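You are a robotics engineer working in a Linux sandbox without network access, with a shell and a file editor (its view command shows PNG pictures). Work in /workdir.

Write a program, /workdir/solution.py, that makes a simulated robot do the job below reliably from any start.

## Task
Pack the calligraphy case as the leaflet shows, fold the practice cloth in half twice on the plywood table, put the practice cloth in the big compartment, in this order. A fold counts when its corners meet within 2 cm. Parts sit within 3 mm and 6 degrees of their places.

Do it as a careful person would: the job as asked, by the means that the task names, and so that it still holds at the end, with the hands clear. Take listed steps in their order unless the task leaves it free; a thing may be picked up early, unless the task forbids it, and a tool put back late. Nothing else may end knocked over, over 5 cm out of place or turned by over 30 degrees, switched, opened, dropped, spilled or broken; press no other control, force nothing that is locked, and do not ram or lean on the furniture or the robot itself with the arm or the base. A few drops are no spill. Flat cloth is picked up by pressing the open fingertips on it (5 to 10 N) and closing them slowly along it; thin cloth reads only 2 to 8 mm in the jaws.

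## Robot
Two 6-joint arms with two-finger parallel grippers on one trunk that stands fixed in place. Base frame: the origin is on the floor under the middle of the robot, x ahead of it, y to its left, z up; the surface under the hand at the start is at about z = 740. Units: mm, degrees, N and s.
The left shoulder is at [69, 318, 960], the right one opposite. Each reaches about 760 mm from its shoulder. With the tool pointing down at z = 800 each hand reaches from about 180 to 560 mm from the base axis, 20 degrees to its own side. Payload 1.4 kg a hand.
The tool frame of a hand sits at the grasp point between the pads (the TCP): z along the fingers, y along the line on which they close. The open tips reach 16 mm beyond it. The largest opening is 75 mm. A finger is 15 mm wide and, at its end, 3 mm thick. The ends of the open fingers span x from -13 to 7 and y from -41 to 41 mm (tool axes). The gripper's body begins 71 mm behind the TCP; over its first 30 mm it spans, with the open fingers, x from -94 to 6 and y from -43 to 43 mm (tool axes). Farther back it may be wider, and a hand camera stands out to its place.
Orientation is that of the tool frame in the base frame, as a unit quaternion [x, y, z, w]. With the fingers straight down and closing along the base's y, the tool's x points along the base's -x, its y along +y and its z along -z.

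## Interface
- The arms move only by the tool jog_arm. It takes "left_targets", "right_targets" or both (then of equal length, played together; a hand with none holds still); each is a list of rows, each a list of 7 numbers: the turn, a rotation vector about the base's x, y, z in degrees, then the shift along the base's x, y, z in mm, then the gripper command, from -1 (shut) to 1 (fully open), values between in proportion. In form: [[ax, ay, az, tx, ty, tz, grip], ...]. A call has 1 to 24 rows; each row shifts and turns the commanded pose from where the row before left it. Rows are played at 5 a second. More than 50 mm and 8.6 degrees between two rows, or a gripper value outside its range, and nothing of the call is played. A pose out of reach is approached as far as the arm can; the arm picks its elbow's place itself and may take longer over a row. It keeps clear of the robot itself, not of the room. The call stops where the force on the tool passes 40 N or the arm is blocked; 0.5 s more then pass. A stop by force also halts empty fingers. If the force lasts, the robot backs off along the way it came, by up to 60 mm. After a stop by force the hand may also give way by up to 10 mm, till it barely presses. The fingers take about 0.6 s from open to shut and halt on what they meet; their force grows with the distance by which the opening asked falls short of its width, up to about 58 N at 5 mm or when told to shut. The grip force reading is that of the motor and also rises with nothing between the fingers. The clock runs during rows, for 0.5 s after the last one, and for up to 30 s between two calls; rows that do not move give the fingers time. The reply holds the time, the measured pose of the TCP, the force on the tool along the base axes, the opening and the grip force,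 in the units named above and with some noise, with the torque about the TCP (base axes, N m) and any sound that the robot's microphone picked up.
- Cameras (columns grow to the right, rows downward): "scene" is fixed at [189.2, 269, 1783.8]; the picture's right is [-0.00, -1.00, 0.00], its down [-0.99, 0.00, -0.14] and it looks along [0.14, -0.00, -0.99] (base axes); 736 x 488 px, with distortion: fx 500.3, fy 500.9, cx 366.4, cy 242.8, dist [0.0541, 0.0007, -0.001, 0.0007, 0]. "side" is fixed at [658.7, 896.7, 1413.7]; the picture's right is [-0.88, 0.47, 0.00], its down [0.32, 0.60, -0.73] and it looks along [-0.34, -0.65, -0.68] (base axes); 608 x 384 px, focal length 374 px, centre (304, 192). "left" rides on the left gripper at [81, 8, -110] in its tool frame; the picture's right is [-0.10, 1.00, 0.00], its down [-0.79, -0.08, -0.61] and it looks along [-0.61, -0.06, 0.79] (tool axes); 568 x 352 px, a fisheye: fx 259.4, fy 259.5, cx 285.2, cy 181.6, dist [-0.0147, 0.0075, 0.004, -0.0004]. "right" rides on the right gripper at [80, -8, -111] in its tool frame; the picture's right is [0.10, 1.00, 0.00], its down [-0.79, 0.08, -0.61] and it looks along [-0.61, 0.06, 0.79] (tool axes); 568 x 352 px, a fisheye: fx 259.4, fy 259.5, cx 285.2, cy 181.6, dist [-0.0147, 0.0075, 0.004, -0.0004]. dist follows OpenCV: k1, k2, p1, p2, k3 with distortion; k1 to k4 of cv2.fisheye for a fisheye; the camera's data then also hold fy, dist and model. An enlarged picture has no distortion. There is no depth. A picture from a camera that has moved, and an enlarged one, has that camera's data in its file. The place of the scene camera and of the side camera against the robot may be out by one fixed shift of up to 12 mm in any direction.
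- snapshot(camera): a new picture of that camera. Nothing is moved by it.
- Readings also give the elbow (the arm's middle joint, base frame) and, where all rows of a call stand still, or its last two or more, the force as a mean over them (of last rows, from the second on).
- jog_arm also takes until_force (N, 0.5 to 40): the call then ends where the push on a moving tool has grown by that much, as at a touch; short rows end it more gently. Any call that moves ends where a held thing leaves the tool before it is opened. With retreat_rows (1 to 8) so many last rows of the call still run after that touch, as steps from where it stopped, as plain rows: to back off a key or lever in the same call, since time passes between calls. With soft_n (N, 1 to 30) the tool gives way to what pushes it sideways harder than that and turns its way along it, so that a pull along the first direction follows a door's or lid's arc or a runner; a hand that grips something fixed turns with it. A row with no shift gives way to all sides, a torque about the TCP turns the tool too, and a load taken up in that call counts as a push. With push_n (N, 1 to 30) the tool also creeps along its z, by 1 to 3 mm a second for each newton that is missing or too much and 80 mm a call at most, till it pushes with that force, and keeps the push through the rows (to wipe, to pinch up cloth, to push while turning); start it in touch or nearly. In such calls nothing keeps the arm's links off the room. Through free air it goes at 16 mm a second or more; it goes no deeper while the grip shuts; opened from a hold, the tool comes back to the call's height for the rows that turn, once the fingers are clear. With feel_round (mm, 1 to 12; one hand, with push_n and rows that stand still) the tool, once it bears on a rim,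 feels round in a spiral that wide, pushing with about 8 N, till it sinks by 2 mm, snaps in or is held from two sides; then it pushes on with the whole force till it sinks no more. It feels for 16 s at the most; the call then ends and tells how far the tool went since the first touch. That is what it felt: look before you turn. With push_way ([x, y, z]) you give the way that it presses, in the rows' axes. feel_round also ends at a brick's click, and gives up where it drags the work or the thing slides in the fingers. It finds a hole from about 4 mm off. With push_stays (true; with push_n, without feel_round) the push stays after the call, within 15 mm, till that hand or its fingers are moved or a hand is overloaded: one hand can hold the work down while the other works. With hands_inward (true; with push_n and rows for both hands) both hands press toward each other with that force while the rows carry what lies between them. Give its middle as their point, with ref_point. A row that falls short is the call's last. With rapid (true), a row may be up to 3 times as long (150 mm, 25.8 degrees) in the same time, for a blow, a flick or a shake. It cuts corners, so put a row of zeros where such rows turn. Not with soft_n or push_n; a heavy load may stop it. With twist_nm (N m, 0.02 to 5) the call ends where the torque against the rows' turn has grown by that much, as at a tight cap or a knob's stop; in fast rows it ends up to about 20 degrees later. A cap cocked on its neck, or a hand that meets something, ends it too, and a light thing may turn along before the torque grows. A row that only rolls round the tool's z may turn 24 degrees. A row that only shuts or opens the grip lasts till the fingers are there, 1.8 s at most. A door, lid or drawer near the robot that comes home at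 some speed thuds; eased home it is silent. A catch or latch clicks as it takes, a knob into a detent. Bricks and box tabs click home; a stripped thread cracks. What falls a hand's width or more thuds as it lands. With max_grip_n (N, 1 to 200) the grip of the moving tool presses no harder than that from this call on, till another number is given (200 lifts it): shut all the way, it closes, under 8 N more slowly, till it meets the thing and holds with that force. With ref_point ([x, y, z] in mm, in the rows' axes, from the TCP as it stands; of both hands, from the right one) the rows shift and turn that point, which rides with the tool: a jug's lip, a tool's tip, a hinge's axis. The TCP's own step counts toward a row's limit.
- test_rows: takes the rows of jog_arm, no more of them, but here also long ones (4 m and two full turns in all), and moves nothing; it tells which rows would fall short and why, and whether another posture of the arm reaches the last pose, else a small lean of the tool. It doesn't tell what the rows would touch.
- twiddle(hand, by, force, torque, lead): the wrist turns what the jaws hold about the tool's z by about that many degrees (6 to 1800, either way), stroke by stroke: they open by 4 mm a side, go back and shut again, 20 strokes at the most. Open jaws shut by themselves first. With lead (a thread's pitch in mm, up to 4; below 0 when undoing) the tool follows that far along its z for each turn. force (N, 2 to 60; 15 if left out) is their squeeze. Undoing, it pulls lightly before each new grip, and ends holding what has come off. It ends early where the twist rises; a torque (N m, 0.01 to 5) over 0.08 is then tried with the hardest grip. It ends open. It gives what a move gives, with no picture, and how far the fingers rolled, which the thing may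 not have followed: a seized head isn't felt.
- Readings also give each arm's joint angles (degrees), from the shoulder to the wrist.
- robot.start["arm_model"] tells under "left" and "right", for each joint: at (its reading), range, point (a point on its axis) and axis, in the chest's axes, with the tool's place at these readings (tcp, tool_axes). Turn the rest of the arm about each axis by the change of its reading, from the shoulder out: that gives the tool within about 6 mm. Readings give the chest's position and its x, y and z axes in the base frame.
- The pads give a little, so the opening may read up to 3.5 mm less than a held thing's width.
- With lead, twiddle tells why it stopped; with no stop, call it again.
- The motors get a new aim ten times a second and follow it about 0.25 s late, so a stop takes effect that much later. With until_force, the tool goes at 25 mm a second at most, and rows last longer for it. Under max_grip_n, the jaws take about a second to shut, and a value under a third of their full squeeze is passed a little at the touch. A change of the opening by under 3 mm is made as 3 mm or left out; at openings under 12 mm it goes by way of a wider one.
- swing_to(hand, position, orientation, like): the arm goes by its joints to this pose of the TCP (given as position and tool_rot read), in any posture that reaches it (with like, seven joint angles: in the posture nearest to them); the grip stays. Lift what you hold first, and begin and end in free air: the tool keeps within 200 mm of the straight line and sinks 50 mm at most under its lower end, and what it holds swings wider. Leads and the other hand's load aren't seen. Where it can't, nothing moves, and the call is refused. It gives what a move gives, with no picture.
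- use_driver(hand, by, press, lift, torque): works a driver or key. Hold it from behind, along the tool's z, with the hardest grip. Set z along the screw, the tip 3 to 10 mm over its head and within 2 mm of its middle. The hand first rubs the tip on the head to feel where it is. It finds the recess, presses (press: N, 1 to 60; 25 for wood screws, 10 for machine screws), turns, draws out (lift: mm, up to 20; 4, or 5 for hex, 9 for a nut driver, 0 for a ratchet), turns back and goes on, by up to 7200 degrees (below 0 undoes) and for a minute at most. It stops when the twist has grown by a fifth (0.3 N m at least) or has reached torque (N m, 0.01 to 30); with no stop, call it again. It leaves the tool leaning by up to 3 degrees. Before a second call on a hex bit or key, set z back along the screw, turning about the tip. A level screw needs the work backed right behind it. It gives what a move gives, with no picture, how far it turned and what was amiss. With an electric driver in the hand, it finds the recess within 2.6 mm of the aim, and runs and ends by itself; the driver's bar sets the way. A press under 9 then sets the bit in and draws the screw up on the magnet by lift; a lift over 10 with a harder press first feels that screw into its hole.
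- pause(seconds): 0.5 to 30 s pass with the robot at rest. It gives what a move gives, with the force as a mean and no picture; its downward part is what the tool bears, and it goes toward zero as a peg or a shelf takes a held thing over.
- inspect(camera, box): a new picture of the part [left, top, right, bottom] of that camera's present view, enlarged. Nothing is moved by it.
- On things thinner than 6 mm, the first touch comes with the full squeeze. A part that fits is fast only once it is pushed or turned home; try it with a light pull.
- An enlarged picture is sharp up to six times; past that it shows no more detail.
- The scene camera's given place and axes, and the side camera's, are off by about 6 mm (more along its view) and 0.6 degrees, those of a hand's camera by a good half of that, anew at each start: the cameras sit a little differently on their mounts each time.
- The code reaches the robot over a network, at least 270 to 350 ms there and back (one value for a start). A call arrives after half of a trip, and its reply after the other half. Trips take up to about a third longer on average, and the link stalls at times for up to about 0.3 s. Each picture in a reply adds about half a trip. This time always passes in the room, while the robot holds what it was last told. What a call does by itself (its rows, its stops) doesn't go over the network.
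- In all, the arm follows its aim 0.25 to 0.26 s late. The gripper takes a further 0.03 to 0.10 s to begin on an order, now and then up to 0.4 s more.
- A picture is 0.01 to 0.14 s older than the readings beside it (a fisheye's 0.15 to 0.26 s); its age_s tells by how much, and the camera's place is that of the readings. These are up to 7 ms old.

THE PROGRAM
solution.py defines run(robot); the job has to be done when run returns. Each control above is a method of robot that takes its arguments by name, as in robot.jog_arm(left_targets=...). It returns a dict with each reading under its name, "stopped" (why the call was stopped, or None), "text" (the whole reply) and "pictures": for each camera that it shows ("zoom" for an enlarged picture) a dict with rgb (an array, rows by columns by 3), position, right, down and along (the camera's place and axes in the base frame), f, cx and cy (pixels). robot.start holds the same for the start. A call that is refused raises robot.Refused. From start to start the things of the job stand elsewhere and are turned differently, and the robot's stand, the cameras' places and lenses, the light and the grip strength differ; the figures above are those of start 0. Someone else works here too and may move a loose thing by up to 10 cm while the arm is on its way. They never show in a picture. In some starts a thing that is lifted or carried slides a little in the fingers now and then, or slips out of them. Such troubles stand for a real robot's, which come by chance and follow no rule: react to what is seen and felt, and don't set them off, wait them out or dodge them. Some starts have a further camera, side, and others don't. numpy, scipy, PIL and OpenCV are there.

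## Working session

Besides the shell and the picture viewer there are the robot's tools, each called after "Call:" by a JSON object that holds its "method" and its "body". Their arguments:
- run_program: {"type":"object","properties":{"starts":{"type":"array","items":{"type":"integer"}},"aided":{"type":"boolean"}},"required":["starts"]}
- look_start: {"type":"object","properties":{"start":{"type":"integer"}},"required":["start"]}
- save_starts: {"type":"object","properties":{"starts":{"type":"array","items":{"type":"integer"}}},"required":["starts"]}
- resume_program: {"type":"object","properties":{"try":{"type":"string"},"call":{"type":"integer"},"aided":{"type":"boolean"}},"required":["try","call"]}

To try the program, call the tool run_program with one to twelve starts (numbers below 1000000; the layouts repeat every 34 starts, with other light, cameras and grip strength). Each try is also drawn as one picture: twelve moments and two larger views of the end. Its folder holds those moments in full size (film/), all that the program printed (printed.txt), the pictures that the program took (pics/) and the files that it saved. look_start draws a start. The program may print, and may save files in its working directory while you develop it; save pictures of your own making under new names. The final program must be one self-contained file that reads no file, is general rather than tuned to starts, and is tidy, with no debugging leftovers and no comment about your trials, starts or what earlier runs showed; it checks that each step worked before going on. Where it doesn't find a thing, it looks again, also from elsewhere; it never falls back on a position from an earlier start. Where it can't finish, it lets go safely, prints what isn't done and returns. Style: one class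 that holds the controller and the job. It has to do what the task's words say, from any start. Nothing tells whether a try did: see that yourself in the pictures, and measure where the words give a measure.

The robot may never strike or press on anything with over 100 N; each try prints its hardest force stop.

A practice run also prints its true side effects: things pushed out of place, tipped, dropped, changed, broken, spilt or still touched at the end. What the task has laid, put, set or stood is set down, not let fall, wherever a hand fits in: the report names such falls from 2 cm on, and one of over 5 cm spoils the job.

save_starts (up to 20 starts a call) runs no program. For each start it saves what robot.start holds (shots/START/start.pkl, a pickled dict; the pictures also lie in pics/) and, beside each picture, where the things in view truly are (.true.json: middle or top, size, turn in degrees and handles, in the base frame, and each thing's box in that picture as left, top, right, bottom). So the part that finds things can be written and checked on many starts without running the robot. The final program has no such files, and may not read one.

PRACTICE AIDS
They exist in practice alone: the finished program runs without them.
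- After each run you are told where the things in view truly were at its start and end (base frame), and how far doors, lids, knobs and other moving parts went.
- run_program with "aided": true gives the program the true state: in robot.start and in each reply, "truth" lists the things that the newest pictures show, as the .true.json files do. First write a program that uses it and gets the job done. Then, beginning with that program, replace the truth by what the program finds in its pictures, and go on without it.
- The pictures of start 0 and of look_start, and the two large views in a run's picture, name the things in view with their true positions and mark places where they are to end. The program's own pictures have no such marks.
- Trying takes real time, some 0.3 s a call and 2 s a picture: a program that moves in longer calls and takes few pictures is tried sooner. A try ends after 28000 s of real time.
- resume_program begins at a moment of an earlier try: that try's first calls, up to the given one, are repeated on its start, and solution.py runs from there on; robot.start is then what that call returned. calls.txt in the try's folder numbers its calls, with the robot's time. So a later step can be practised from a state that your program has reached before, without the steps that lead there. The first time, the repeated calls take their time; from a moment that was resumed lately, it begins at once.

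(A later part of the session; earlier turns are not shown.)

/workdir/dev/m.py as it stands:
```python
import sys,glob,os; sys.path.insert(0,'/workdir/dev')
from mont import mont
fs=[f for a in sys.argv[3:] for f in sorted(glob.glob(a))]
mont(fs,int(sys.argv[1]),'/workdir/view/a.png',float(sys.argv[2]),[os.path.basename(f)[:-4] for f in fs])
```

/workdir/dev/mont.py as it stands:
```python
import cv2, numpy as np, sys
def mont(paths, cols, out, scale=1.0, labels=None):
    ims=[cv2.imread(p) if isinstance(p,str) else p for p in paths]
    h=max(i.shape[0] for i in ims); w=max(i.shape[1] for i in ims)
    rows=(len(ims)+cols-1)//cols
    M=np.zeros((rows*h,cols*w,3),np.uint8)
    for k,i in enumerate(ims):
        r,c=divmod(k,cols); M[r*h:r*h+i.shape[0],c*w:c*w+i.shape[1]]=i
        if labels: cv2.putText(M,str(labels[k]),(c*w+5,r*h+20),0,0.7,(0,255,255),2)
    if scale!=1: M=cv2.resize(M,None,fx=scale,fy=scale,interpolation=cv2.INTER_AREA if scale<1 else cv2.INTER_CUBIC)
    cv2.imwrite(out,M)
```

```bash
cd /workdir; for k in 3 37 71 105; do grep -E "GRAB|CYCLE" runs/027_start$k/log.txt | sed -E 's/\.0//g; s/GRAB k.//' | cut -c13-200 | awk '/CYCLE/{print s $0; s=""; next}{s=s $0 " "}END{print s}'; done;  python dev/m.py 6 0.42 'runs/027_start3/x*top*' 'runs/027_start37/x*top*' 'runs/027_start71/x*top*' 'runs/027_start105/x*top*' 
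```

```text
 (48, 8, 2.5, 0) [2.3, 1.7] shut x [22, 15, 314, 329] CYCLE 0 length [289, 299] flap [23, 1] held [[-15, -12], [3, 15]] free [[-25, -14], [-13, 12]] laid [[27, -148], [46, 125]] end [[29, -149], [43, 125]]
 (48, 6, 0, 10) [2.1, 2.1] shut x [60, 50, 15, 19] CYCLE 1 length [282, 283] flap [24, 19] held [[-12, -10], [-12, 11]] free [[-25, -10], [-26, 10]] laid [[62, -111], [70, 154]] end [[62, -112], [70, 154]]
 (48, 8, 5, 0) [0, 0] shut x [-1, 1, 64, 54]  (52, 8, 0, 0) [2.2, 2.3] shut x [18, 19, 50, 37] CYCLE 2 length [175, -1] flap [61, 84] held [[63, -15], [56, 17]] free [[63, -15], [56, 17]] laid [[210, -39], [245, 110]] end [[208, -41], [134, 109]]

 (48, 6, 0, 10) [2.1, 1.9] shut x [18, 21, 322, 321] CYCLE 0 length [294, 292] flap [24, 28] held [[-16, -9], [-4, 10]] free [[-28, -7], [-21, 15]] laid [[40, -134], [77, 126]] end [[42, -135], [78, 126]]
 (48, 8, 5, 0) [0, 2.9] shut x [33, 64, 21, 9]  (52, 8, 0, 0) [2.2, 2.9] shut x [43, 38, 19, 4] CYCLE 1 length [154, -22] flap [50, 83] held [[47, -17], [57, 17]] free [[46, -18], [56, 18]] laid [[189, 38], [258, 154]] end [[186, 36], [97, 153]]

 (48, 4, 0, 14) [2.3, 2] shut x [22, 14, 322, 323] CYCLE 0 length [284, 313] flap [22, 2] held [[-12, -10], [1, 9]] free [[-20, -13], [-18, 14]] laid [[41, -167], [2, 104]] end [[40, -167], [2, 104]]
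 (36, 8, 3, 0) [0, 0] shut x [125, 85, 15, 10]  (52, 8, 0, 0) [2.3, 2.3] shut x [97, 67, 17, 17] CYCLE 1 length [281, 280] flap [21, 23] held [[-9, -18], [-16, 11]] free [[-2, -21], [-29, 6]] laid [[56, -124], [62, 148]] end [[56, -124], [62, 148]]
 (48, 8, 0, 0) [2, 2] shut x [9, 22, 54, 28] CYCLE 2 length [240, 252] flap [52, 49] held [[32, -13], [21, 18]] free [[31, -13], [22, 18]] laid [[83, -153], [91, 114]] end [[83, -152], [91, 114]]
 (48, 8, 2.5, 0) [1.7, 2.3] shut x [53, 76, 17, 13] CYCLE 3 length [26, 56] flap [237, 246] held [[-32, -10], [-30, 24]] free [[-32, -10], [-30, 24]] laid [[233, -115], [227, 150]] end [[144, -116], [174, 149]]
 (48, 6, 0, 10) [2.3, 2.3] shut x [7, 7, -43, -66] CYCLE 4 length [163, 121] flap [128, 135] held [[38, -11], [43, 20]] free [[46, -10], [44, 20]] laid [[208, -117], [212, 139]] end [[218, -115], [188, 140]]
 (48, 8, 5, 0) [0, 0] shut x [-7, -24, 14, 14]  (52, 8, 0, 0) [0, 0] shut x [-17, -31, 10, 3]  (52, 8, 0, 0) [0, 0] shut x [-13, -32, 12, 10] CYCLE 5 length [352, 353] flap [352, 353] held [[87, -4], [75, 26]] free [[87, -4], [75, 26]] laid [[174, -125], [176, 142]] end [[173, -126], [178, 143]]

 (36, 8, 3, 0) [0, 0] shut x [6, 14, 343, 341]  (52, 8, 0, 0) [2.4, 2.4] shut x [29, 23, 316, 319] CYCLE 0 length [278, 283] flap [20, 2] held [[-18, -13], [0, 18]] free [[-30, -10], [-6, 16]] laid [[50, -138], [24, 127]] end [[50, -138], [29, 128]]
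 (48, 8, 0, 0) [1.8, 2.1] shut x [74, 35, 24, 18] CYCLE 1 length [265, 277] flap [19, 17] held [[10, -20], [-16, 12]] free [[10, -20], [-23, 9]] laid [[41, -122], [86, 145]] end [[33, -118], [86, 147]]
 (48, 8, 2.5, 0) [2.1, 3.1] shut x [18, 13, 89, 30] CYCLE 2 length [173, 0] flap [21, 18] held [[-16, -14], [-13, 14]] free [[-31, -11], [-34, 11]] laid [[197, 9], [243, 107]] end [[195, 5], [117, 103]]
```

View /workdir/view/a.png

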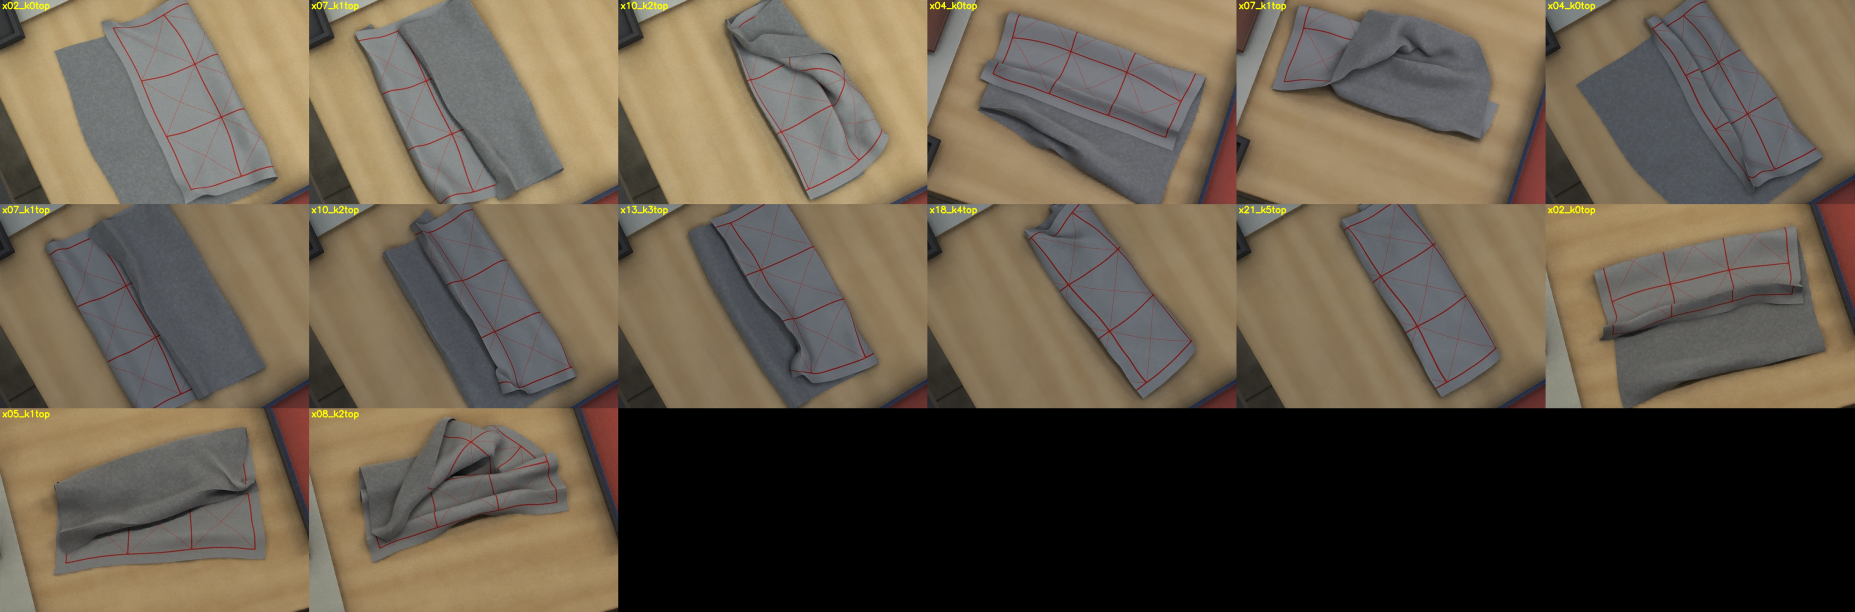

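```bash
cd /workdir; ls; wc -l src/*; ls runs | tail -8
```

```text
dev
pics
runs
shots
solution.py
src
start0
view
  189 src/10_geometry.py
  296 src/20_vision.py
  192 src/30_things.py
   60 src/35_ground.py
  269 src/37_search.py
   74 src/38_cloth_model.py
  373 src/40_control.py
   75 src/50_find.py
  343 src/60_parts.py
   92 src/70_cloth.py
 1963 total
026_start105
026_start3
026_start37
026_start71
027_start105
027_start3
027_start37
027_start71
```

```bash
cd /workdir; cat src/38_cloth_model.py src/70_cloth.py
```

```text
# ------------------------------------------------------------------------------------------- cloth

CLOTH = np.array([343.0, 274.0])
INSET = 14.0


def fingertips(yaw, tilt):
    """The tool pose that has the lower edge of the fingertips at the origin."""
    T = hand_pose(np.zeros(3), yaw, tilt)
    return lift(5.6 * np.abs(T[..., 2, 0])) @ T @ lift(-16)


def clearance(left, right):
    """The room between the arms for each pair of tool poses, with balls standing for the links."""
    balls = []
    for hand, T in zip(SIDE, (left, right)):
        top, elbow, bend, wrist = map(origin, chain(hand, backward(hand, T))[1:5])
        arm = np.stack([top, (top + elbow) / 2, elbow, (elbow + bend) / 2, bend, wrist], -2)
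        tool = apply(T, [(0, 0, 0), (-22, 0, -38), (-58, 0, -90), (-25, 0, -90), (81, 0, -110)])
        balls.append(np.concatenate([arm, tool], -2))
    radii = np.array([70, 70, 84, 66, 80, 76, 20, 34, 50, 50, 44])
    return (norm(balls[0][:, None, :, None] - balls[1][:, None]) - radii[:, None] - radii).min((2, 3))


def draping(start, end, flap, side):
    """Frames of a crease that is lifted at one place and laid down at another.

    The crease runs along a frame's y. Its flaps, which are so long, come to lie on the given side
    of the last frame's x.
    """
    hung = [lift(flap + 10) @ start, end @ shift((side * (flap + 12), 0, flap + 10))]
    spin = heading((inverse(start) @ end)[:3, X])
    steps = np.linspace(0, 1, 2 + int(max(abs(spin) / 15, norm(origin(hung[1] - hung[0])) / 70)))[:, None]
    carried = (shift(origin(hung[0]) + steps * origin(hung[1] - hung[0]) - origin(start))
               @ start @ turn(Z, spin * steps[:, 0]))
    return np.array([start, *(lift(np.array([25, flap / 2])) @ start), *carried,
                     *(end @ shift([(side * out, 0, up) for out, up in
                                    ((0.7 * flap + 10, 0.7 * flap + 4), (0.35 * flap + 10, 0.35 * flap + 6),
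                                     (14, 12), (0, 7))]))])


def cloth_outline(view, centre, table, blanked):
    """The points round the largest patch of the cloth's colour near a place."""
    low = centre[:2] - 280
    tint = tints(plan_view(view, low, low + 560, TABLE + 4, 1.0)) - view.white
    red, blue, bright = np.moveaxis(cv2.GaussianBlur(tint, (3, 3), 0), -1, 0)
    mask = np.uint8((red < 0.3) & (np.abs(blue - 0.07) < 0.17) & (bright > -1))
    mask *= cover(np.zeros_like(mask), table - low, 1)
    for body in blanked:
        cover(mask, shadow(view, apply(body.pose, body.shape.points), TABLE + 4) - low, 0)
    for operation in (cv2.MORPH_CLOSE, cv2.MORPH_OPEN):
        mask = cv2.morphologyEx(mask, operation, np.ones((7, 7)))
    outlines, _ = cv2.findContours(mask, cv2.RETR_EXTERNAL, cv2.CHAIN_APPROX_NONE)
    return np.float32(low + max(outlines, key=cv2.contourArea, default=np.zeros((1, 1, 2)))[:, 0, ::-1])


def cloth_shape(points, yaw):
    """The rectangle round an outline, turned about by yaw, and the outline's corners.

    The corners are indexed by their side along the rectangle's x, then y, the lower first.
    """
    middle, _, angle = cv2.minAreaRect(points)
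    frame = shift((*middle, TABLE + 1)) @ turn(Z, yaw + (angle - yaw + 45) % 90 - 45)
    points = np.c_[points, np.full(len(points), TABLE + 1)]
    flat = apply(inverse(frame), points)[:, :2]
    corners = points[[[(flat @ (x, y)).argmax() for y in (-1, 1)] for x in (-1, 1)]]
    return Record(frame=frame, size=np.ptp(flat, axis=0), corners=corners,
                  area=cv2.contourArea(np.float32(flat)))


def crease_between(right, left):
    return shift((right + left) / 2) @ turn(Z, heading(left - right) - 90)



    # ----------------------------------------------------------------------------------- the cloth

    def postures(self, hand, end, spin, field, pinched=None):
        """The best tool poses for a hand at its end of a crease, with their costs and tilts.

        To pinch, both fingertips lie level. Later the hand may roll about the crease.
        """
        tilt, roll = grid(np.arange(-45, 46, 5), [0] if pinched is None else np.arange(-60, 61, 10))
        T = end @ turn(Y, roll) @ fingertips(spin, tilt)
        margin = np.minimum(self.reach_margin(hand, T), self.reach_margin(hand, lift(12) @ T))
        points, keep_off = hand_points(0, 75 if pinched is None else 30)
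        room = (headroom(field, apply(T, points)) - keep_off)[:, points[:, 2] < 5].min(1)
        cost = ((tilt / 20) ** 2 + ((tilt - (pinched or 0)) / 15) ** 2 + (roll / 15) ** 2
                + np.maximum(0, 9 - margin) + np.maximum(0, 6 - room))
        best = np.flatnonzero((margin > 2.5) & (room > 0))
        best = best[cost[best].argsort()[:50]]
        return Record(poses=T[best], costs=cost[best], tilts=tilt[best])

    def duet(self, frames, span):
        """The cheapest paths on which the hands, span apart, hold a crease through its frames."""
        field = np.maximum(self.obstacles(), widened(height_field([self.trunk]), 12))
        best = Record(cost=np.inf)
        for spins in zip(*grid((90, -90), (90, -90))):
            plan, pinched = Record(cost=0, paths={hand: [] for hand in SIDE}), [None, None]
            for frame in frames:
                left, right = both = [
                    self.postures(hand, frame @ shift((0, SIDE[hand] * span / 2, 0)), spin, field, tilt)
                    for hand, spin, tilt in zip(SIDE, spins, pinched)]
                room = clearance(left.poses, right.poses)
                costs = left.costs[:, None] + right.costs + np.maximum(0, 35 - room) / 2
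                costs[~(room > 8)] = np.inf
                plan.cost += costs.min(initial=np.inf) * (3 if pinched[0] is None else 1)
                if plan.cost >= best.cost:
                    break
                chosen = np.unravel_index(costs.argmin(), costs.shape)
                for hand, options, k in zip(SIDE, both, chosen):
                    plan.paths[hand].append(options.poses[k])
                if pinched[0] is None:
                    pinched = [options.tilts[k] for options, k in zip(both, chosen)]
            best = min(best, plan, key=lambda plan: plan.cost)
        return best

    def find_cloth(self, near, yaw=0):
        """Measure the cloth from above, with the arms out of the way."""
        for hand in SIDE:
            self.park(hand, 50)
        inside = near[1] < apply(self.case.pose, (0, 188, 0))[1]
        blanked = [self.leaflet, *self.bodies(self.case if inside else None)]
        return cloth_shape(cloth_outline(self.scene_view(near, 800), near, self.table, blanked), yaw)

    def rub(self, hands, gap, force):
        """Bring the fingers slowly to a gap while their tips press down."""
        for _ in range(4):
            steps = 2 + int(max(abs(self.arms[hand].gap - gap) for hand in hands) / 6)
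            closed = np.r_[np.zeros(4), np.linspace(0, 1, steps), 1]
            rows, commands, grips = np.arange(len(closed)), {}, {}
            for hand in hands:
                arm = self.arms[hand]
                lead = backward(hand, arm.command) - arm.q
                pressing = -np.degrees(force * levers(hand, arm.q, 16 * UP) / 1000 / STIFFNESS)
                leads = lead + np.outer(np.minimum((rows + 1) / 3, 1), pressing - lead)
                commands[hand] = lift(0.3 * (rows % 2)) @ forward(hand, arm.q + leads)
                grips[hand] = np.clip((arm.gap + (gap - arm.gap) * closed) / 37.5 - 1, -1, 1)
            if self.send(commands, grips):
                return

    def apart(self, poses, height):
        """The hands' poses that much higher, and as much farther from each other."""
        away = unit((origin(poses['left'] - poses['right'])) * (1, 1, 0)) if len(poses) > 1 else 0 * UP
        return {hand: self.raised(hand, shift(SIDE[hand] * height / 2 * away) @ T, height)
                for hand, T in poses.items()}

    def pinch(self, poses, gap, force):
        """Pinch up the cloth at these tool poses and lift it a little."""
        for hand, T in self.apart(poses, 80).items():
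            self.travel(hand, T, gap)
            self.look(hand)
        self.move({hand: [self.raised(hand, T, 35), lift(18) @ T, lift(8) @ T] for hand, T in poses.items()},
                  10, learn=True)
        self.move(poses, 4)
        self.rub(poses, 0, force)
        self.move({hand: [lift(2) @ self.tool(hand), self.raised(hand, T, 25)] for hand, T in poses.items()}, 8)

    def let_go(self, hands, gap=30):
        """Open the fingers and lift the hands off the cloth."""
        commands = {hand: np.repeat(self.arms[hand].command[None], 3, 0) for hand in hands}
        while not self.send(commands, {hand: gap / 37.5 - 1 for hand in hands}):
            commands = {hand: np.repeat(self.arms[hand].command[None], 3, 0) for hand in hands}
        poses = {hand: self.tool(hand) for hand in hands}
        clear = self.apart(poses, 80)
        self.move({hand: [self.raised(hand, T, 30), clear[hand]] for hand, T in poses.items()}, 12)
```

```bash
cd /workdir; cat src/40_control.py
```

```text
class Job:
    """The controller of the robot and the job that it does."""

    def __init__(self, robot):
        self.robot = robot
        self.random = np.random.default_rng(0)
        self.arms = {hand: self.new_arm(hand) for hand in SIDE}
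        self.overhead = Record(pose=camera_pose(robot.start['pictures']['scene']))
        self.whites = {}
        self.case, self.board, self.rails, self.leaflet = (
            Record(shape=shape, pose=None) for shape in (CASE, BOARD, RAILS, LEAFLET))
        self.trunk = Record(shape=TRUNK, pose=np.eye(4))
        self.table = None
        self.parts = make_parts()

    # ---------------------------------------------------------------------------------------- arms

    def new_arm(self, hand):
        start = self.robot.start
        pose = self.read_pose(start, hand)
        mount = inverse(pose) @ camera_pose(start['pictures'][hand])
        return Record(command=pose, q=backward(hand, pose), slack=np.zeros(6), grip=1.0,
                      gap=start[hand + '_finger_gap'], errors=ERROR_MEAN.copy(),
                      doubt=np.diag(ERROR_SPREAD ** 2), leads=LEADS.copy(), given_mount=mount,
                      mount=mount, held=None, hold=None, astray=False)

    @staticmethod
    def read_pose(reply, hand):
        T = shift(reply[hand + '_position'])
        T[:3, :3] = Rotation.from_quat(reply[hand + '_tool_rot']).as_matrix()
        return T

    def links(self, hand, errors=None):
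        """The true angles of an arm's links."""
        arm = self.arms[hand]
        errors = arm.errors if errors is None else errors
        return arm.q + joint_errors(hand, arm.q, errors) + errors[LASH] * arm.slack

    def tool(self, hand):
        return true_pose(hand, self.links(hand), self.arms[hand].errors)

    def readings_for(self, hand, links):
        errors = self.arms[hand].errors
        return links - joint_errors(hand, links - joint_errors(hand, links, errors), errors)

    def reach_margin(self, hand, T):
        """Degrees left to the nearest joint limit at these tool poses; negative out of reach."""
        errors = self.arms[hand].errors
        q = true_links(hand, T, errors) - errors[OFFSET]
        return np.nan_to_num(np.minimum(q - JOINT_LOW, JOINT_HIGH - q).min(-1), nan=-90.0)

    def note(self, reply):
        """Take over the readings of a reply. The local calibration fades with the way gone."""
        for hand, arm in self.arms.items():
            q = backward(hand, self.read_pose(reply, hand))
            gone = q - arm.q
            arm.q, arm.gap = q, reply[hand + '_finger_gap']
            kept = np.ones(36)
            kept[LOCAL] = np.exp(-norm(gone) / 50 - min(norm(gone), 1) / 12)
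            arm.errors = arm.errors * kept
            arm.doubt = arm.doubt * np.outer(kept, kept) + np.diag((1 - kept ** 2) * ERROR_SPREAD ** 2)
        return reply

    def swing(self, hand, T):
        """Go through free air to a pose as it is read; this also fixes the commanded pose."""
        arm = self.arms[hand]
        before = arm.q
        self.note(self.robot.swing_to(hand=hand, position=origin(T).tolist(),
                                      orientation=Rotation.from_matrix(T[:3, :3]).as_quat().tolist()))
        arm.command, arm.astray = T, False
        arm.slack = np.clip(arm.slack + (arm.q - before) / 0.25, -1, 1)

    @staticmethod
    def rows(start, poses, grip):
        before = np.concatenate([start[None], poses[:-1]])
        return np.c_[untwist(poses @ inverse(before))[:, :3], origin(poses) - origin(before),
                     np.broadcast_to(grip, len(poses))]

    def send(self, commands, grips=None, **options):
        """Play commanded poses, a row each, for one hand or both. False if they fell short.

        A stop makes the measured poses the commanded ones, for both arms.
        """
        rows = {hand: self.rows(self.arms[hand].command, poses, (grips or {}).get(hand, self.arms[hand].grip))
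                for hand, poses in commands.items()}
        count = len(next(iter(commands.values())))
        for part in np.array_split(np.arange(count), -(-count // 24)):
            reply = self.note(self.robot.jog_arm(
                **{hand + '_targets': rows[hand][part].tolist() for hand in rows}, **options))
            short = 'out of reach' in reply['text']
            for hand, arm in self.arms.items():
                if hand in rows:
                    arm.command, arm.grip = commands[hand][part[-1]], float(rows[hand][part[-1], 6])
                    arm.astray |= short or 'push_n' in options
                if reply['stopped'] or short and hand in rows:
                    arm.command = forward(hand, arm.q)
            if reply['stopped'] or short:
                return False
        return True

    def allowed(self, hand, T):
        """Whether the robot would let the tool go to a pose; it keeps well clear of its own body."""
        arm = self.arms[hand]
        aim = self.readings_for(hand, true_links(hand, shift((-4, 0, 0)) @ T, arm.errors))
        if np.isnan(aim).any():
            return True
        poses = forward(hand, np.linspace(backward(hand, arm.command), aim, 7)[1:])
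        reply = self.robot.test_rows(**{hand + '_targets': self.rows(arm.command, poses, arm.grip).tolist()})
        return "robot's body" not in reply['text']

    def move(self, paths, pace=30.0, grips=None, learn=False):
        """Take one hand or both through true tool poses, by at most pace mm a row.

        Each joint's command leads it by its friction and by what the load makes it sag, so that it
        arrives where it should. Slow moves through free air can teach the leads.
        """
        ways, counts = {}, 1
        for hand, path in paths.items():
            way = true_links(hand, np.reshape(path, (-1, 4, 4)), self.arms[hand].errors)
            if self.reach_margin(hand, np.reshape(path, (-1, 4, 4))).min() < -2.5:
                raise RuntimeError(f'a pose is out of the {hand} arm\'s reach')
            ways[hand] = way = np.vstack([self.links(hand), way])
            poses = forward(hand, way)
            steps = untwist(inverse(poses[:-1]) @ poses[1:])
            need = np.max([norm(steps[:, 3:]), 5 * norm(steps[:, :3]),
                           4 * np.abs(np.diff(way, axis=0)).max(1)], 0)
            counts = np.maximum(counts, np.ceil(need / pace).astype(int))
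        aims = {}
        for hand, way in ways.items():
            arm = self.arms[hand]
            links = np.vstack([np.linspace(a, b, n + 1)[1:] for a, b, n in zip(way, way[1:], counts)])
            sense, offsets = np.zeros(6), []
            for leg in np.diff(way, axis=0):
                sense = np.where(np.abs(leg) > 0.04, np.sign(leg), sense)
                arm.slack = np.where(sense == 0, arm.slack, sense)
                lead = (arm.leads[0] * (1 - sense) + arm.leads[1] * (1 + sense)) / 2
                offsets.append(lead - arm.errors[LASH] * arm.slack)
            aim = self.readings_for(hand, links) + np.repeat(offsets, counts, 0)
            if arm.held:
                torque = arm.held.mass * 9.81 * levers(hand, links, origin(arm.hold)) / 1000
                aim += np.degrees(torque / STIFFNESS)
            aim = np.clip(aim, JOINT_LOW + 0.3, JOINT_HIGH - 0.3)
            aims[hand] = np.vstack([backward(hand, arm.command), aim, aim[-1]])
        done = self.send(self.within_row_limits(aims), grips)
        for hand, way in ways.items():
            leg, short = way[-1] - way[-2], np.clip(way[-1] - self.links(hand), -0.6, 0.6)
            if done and learn:
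                leads = self.arms[hand].leads + 0.35 * short * np.array([leg < -0.3, leg > 0.3])
                self.arms[hand].leads = LEADS * np.clip(leads / LEADS, 0.5, 1.7)
        return done

    @staticmethod
    def within_row_limits(aims):
        """Commanded poses along joint angles, with every step that is too long for a row halved."""
        while True:
            poses = {hand: forward(hand, q) for hand, q in aims.items()}
            steps = np.array([untwist(inverse(T[:-1]) @ T[1:]) for T in poses.values()])
            long = np.flatnonzero(((norm(steps[..., :3]) > 8.4) | (norm(steps[..., 3:]) > 49)).any(0))
            if not len(long):
                return {hand: T[1:] for hand, T in poses.items()}
            aims = {hand: np.insert(q, long + 1, (q[long] + q[long + 1]) / 2, 0)
                    for hand, q in aims.items()}

    def set_gap(self, hand, gap, rows=1, **options):
        """Open or shut the fingers to a gap, over so many rows, with the arm at rest."""
        arm = self.arms[hand]
        grips = np.linspace(arm.grip, np.clip(gap / 37.5 - 1, -1, 1), rows + 1)[1:]
        return self.send({hand: np.repeat(arm.command[None], rows, 0)}, {hand: grips}, **options)

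    def bodies(self, but=None):
        """The things whose places are known."""
        things = [self.case, self.board, self.rails, *self.parts]
        return [thing for thing in things if thing.pose is not None and thing is not but]

    def obstacles(self, but=None):
        return widened(height_field([*self.bodies(but), self.leaflet, self.trunk]), 2)

    def raised(self, hand, T, height):
        """The pose that much higher, and tilted or drawn inward where the arm needs that."""
        bearing = turn(Z, heading(origin(T) - shoulder(hand)))
        lean, inward = grid(np.arange(-30, 61, 2), (0, 0.3, 0.6))
        poses = (shift(origin(T)) @ bearing @ shift(height * np.c_[-inward, 0 * lean, 1 + 0 * lean])
                 @ turn(Y, -lean) @ inverse(bearing) @ shift(-origin(T)) @ T)
        cost = np.abs(lean) + 60 * inward - 100 * np.minimum(self.reach_margin(hand, poses), 2.5)
        return poses[cost.argmin()]

    def route(self, hand, T):
        """The lowest and straightest way to a pose that keeps the hand and its load clear."""
        arm, here = self.arms[hand], self.tool(hand)
        field = self.obstacles(arm.held)
        points = hand_points(arm.gap, 75 - arm.gap)[0]
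        if arm.held:
            points = np.vstack([points, apply(arm.hold, arm.held.skin[:300])])
        best = (-np.inf, None)
        for rise, inward in sorted(zip(*grid(np.arange(0, 200, 10), (0, 50, 100, 150))), key=sum):
            level = min(here[2, 3], T[2, 3]) + rise
            path = [self.raised(hand, E, level - E[2, 3]) if level > E[2, 3] else E for E in (here, T)]
            if inward:
                middle = true_pose(hand, true_links(hand, np.array(path), arm.errors).mean(0), arm.errors)
                path.insert(1, shift(inward * unit((shoulder(hand) - origin(middle)) * (1, 1, 0))) @ middle)
            if self.reach_margin(hand, np.array(path)).min() > -2:
                links = true_links(hand, np.array(path), arm.errors)
                way = np.linspace(links[:-1], links[1:], 24).reshape(-1, 6)
                room = headroom(field, apply(true_pose(hand, way, arm.errors), points)).min()
                if room > best[0] + 3 or room > 16:
                    best = room, path
                if room > 16:
                    break
        return [*(best[1] or []), T]

    def travel(self, hand, T, gap=None):
        """Go to a pose through free air. If the command has gone astray, fix it on arrival."""
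        arm = self.arms[hand]
        grips = None if gap is None else {hand: min(gap / 37.5 - 1, 1)}
        done = self.move({hand: self.route(hand, T)}, 24 if arm.held else 36, grips)
        if done and (arm.astray or norm(origin(self.tool(hand) - T)) > 9):
            with suppress(self.robot.Refused):
                self.swing(hand, forward(hand, arm.q))
        return done

    def park(self, hand, bearing=PARKED[0]):
        """Take an arm out of the way, to its own side."""
        q = np.r_[SIDE[hand] * bearing, PARKED[1:]]
        arm = self.arms[hand]
        if np.abs(arm.q - q)[1:4].max() > 8 or SIDE[hand] * arm.q[0] < bearing - 8:
            self.travel(hand, true_pose(hand, q, arm.errors))

    # ------------------------------------------------------------------------------------- cameras

    def white(self, camera, picture):
        if camera not in self.whites:
            self.whites[camera] = white_point(picture['rgb'])
        return self.whites[camera]

    def scene_view(self, centre=None, width=None):
        """A picture from above: all of it, or enlarged so that it spans width mm about a point."""
        if centre is None:
            picture = self.robot.snapshot(camera='scene')['pictures']['scene']
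            return make_view(picture, self.overhead, white=self.white('scene', picture))
        lens = self.robot.start['pictures']['scene']
        size = np.array(lens['rgb'].shape[1::-1], float)
        seen = apply(inverse(self.overhead.pose), centre)
        box = size * np.clip(width * lens['f'] / seen[2] / size[0], 1 / 6, 1)
        corner = np.clip(pixels(lens, seen) - box / 2, 0, size - box)
        reply = self.robot.inspect(camera='scene', box=np.r_[corner, corner + box].astype(int).tolist())
        picture = reply['pictures']['zoom']
        given = inverse(camera_pose(lens)) @ camera_pose(picture)
        return make_view(picture, self.overhead, given, self.whites['scene'])

    def hand_view(self, hand):
        """A picture from a hand at rest, on a carrier that stands for the tool."""
        arm = self.arms[hand]
        for _ in range(4):
            picture = self.robot.snapshot(camera=hand)['pictures'][hand]
            pose = camera_pose(picture) @ inverse(arm.given_mount)
            crept = norm(origin(pose) - origin(forward(hand, arm.q)))
            arm.q = backward(hand, pose)
            if crept < 1.0:
                break
        return make_view(picture, Record(pose=self.tool(hand)), arm.mount, self.white(hand, picture),
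                         [gripper_blocker(arm.gap)])

    def tool_doubt(self, hand):
        """How the tool's pose varies with the arm's errors, and the covariance that results."""
        arm = self.arms[hand]
        back = inverse(self.tool(hand))
        varied = [true_pose(hand, self.links(hand, e), e) for e in arm.errors + 0.01 * np.eye(36)]
        slope = untwist(back @ np.array(varied)).T / 0.01
        return slope, slope @ arm.doubt @ slope.T + np.diag([0.02] * 3 + [0.05] * 3) ** 2

    def localise(self, hand, view, landmarks, others=()):
        """Find the tool's pose from the landmarks in its picture and calibrate the arm with it."""
        arm, tool = self.arms[hand], view.carrier
        slope, doubt = self.tool_doubt(hand)
        expected, best = tool.pose, None
        spread = np.sqrt(np.diag(doubt))
        blur = view.picture['f'] * (np.radians(spread[:3].max()) + spread[3:].max() / 250)
        span = float(np.clip(2 * blur, 4, 30))
        for attempt in range(16 if span > 10 else 4):
            scatter = self.random.multivariate_normal(np.zeros(6), doubt) * min(attempt, 2) * 0.6
            tool.pose = expected @ twist(scatter)
            if span > 10 or attempt:
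                u, v = np.degrees(best_slide(view, landmarks, max(span, 10), others) / view.picture['f'])
                tool.pose = tool.pose @ view.mount @ twist([v, -u, 0, 0, 0, 0]) @ inverse(view.mount)
            reaches = [r for r in (10, 7, 5) if r < span or attempt] + [4, 3, 2]
            fit = align([view], landmarks, [unknown(tool, doubt, expected)], reaches, others, 6)
            fit.met, fit.pose = fit.share @ fit.count / max(fit.count.sum(), 1), tool.pose
            if best is None or fit.met > best.met:
                best = fit
            if best.met > 0.75:
                break
        found = best.met > 0.6 and best.count.sum() > 40
        if found:
            gain = arm.doubt @ slope.T
            weight = best.information @ np.linalg.inv(np.eye(6) + doubt @ best.information)
            arm.errors = arm.errors + gain @ np.linalg.solve(doubt, untwist(inverse(expected) @ best.pose))
            left = arm.doubt - gain @ weight @ gain.T
            arm.doubt = (left + left.T) / 2
        tool.pose = self.tool(hand)
        return found

    def find_mount(self, hand, picture):
        """Fit the camera's place on the hand to the outline of the fingers."""
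        arm = self.arms[hand]
        fingers = Record(shape=finger_outline(arm.gap), pose=np.eye(4))
        camera = Record(pose=None)
        view, best = make_view(picture, camera), (0, arm.mount)
        for depth in (0, 3, -3):
            camera.pose = arm.given_mount @ lift(depth)
            slide = best_slide(view, [fingers], 16, spacing=3) * 115 / picture['f']
            camera.pose = camera.pose @ shift([*-slide, 0])
            prior = unknown(camera, [0.3] * 3 + [3] * 3, arm.given_mount)
            fit = align([view], [fingers], [prior], [6, 4, 3, 2, 2], spacing=2)
            best = max(best, (fit.share[0], camera.pose), key=lambda pair: pair[0])
        arm.mount = best[1]
        return best[0]

    # --------------------------------------------------------------------------- case, board, arms

    def find_furniture(self):
        """Locate the case and the board; their known sizes also set the scene camera right."""
        flat = [1e-3, 1e-3, 3, 20, 20, 1e-3]
        given = self.overhead.pose
        for _ in range(3):
            whole = self.scene_view()
            self.case.pose = find_slab(whole, 240, 366, 24, lambda rgb: tints(rgb)[..., 0])
            self.board.pose = find_slab(whole, 330, 240, BOARD_TOP, lambda rgb: tints(rgb) @ (-1, 1, 0))
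            bodies = [self.case, self.board]
            unknowns = [unknown(body, flat) for body in bodies]
            unknowns.append(unknown(self.overhead, [0.5, 0.5, 0.4, 4, 4, 8], given))
            align([whole], bodies, unknowns, [4, 3, 2, 2], spacing=3)
            views = [self.scene_view(origin(body.pose), 600) for body in bodies]
            fit = align(views, bodies, unknowns, [4, 3, 2, 2], spacing=3)
            if fit.share.min() > 0.55:
                self.rails.pose = self.board.pose
                self.leaflet.pose = find_leaflet(whole, self.case)
                self.table = find_table(whole, bodies)
                return whole
        raise RuntimeError('the case or the parts board was not found')

    def landmarks(self):
        return [self.case, self.board]

    def gaze(self, hand, target, height, swivel=0.0, tilt=10.0):
        """A tool pose at a height over the table, with the camera looking toward the target."""
        yaw = heading(target - shoulder(hand))
        for back in range(0, 400, 20):
            place = apply(turn(Z, yaw), (-back, 0, 0)) + (*target[:2], TABLE + height)
            T = hand_pose(place, yaw + swivel, tilt)
            if self.reach_margin(hand, T) > 4:
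                break
        return T

    def calibrate(self, hand):
        """Show the case to an arm's camera from several poses, then the board to the left one."""
        side, case, board = SIDE[hand], self.case.pose, self.board.pose
        stops = [(apply(case, (-40, 60 * side, 0)), 190, 0, 10),
                 (apply(case, (-60, 40 + 90 * side, 0)), 140, 40 * side, 25),
                 (apply(case, (-30, 70 + 130 * side, 0)), 130, -30 * side, 0)]
        if hand == 'left':
            stops += [(apply(board, (-30, -60, 0)), 190, 0, 10), (apply(board, (0, 0, 0)), 160, 40, 25)]
        found = 0
        for number, stop in enumerate(stops):
            self.swing(hand, self.gaze(hand, *stop))
            self.note(self.robot.pause(seconds=1.0))
            view = self.hand_view(hand)
            if not number:
                self.find_mount(hand, view.picture)
                view.mount = self.arms[hand].mount
            found += self.localise(hand, view, self.landmarks(), self.bodies())
        if found < 2:
            raise RuntimeError(f'the {hand} camera does not recognise the case')
```

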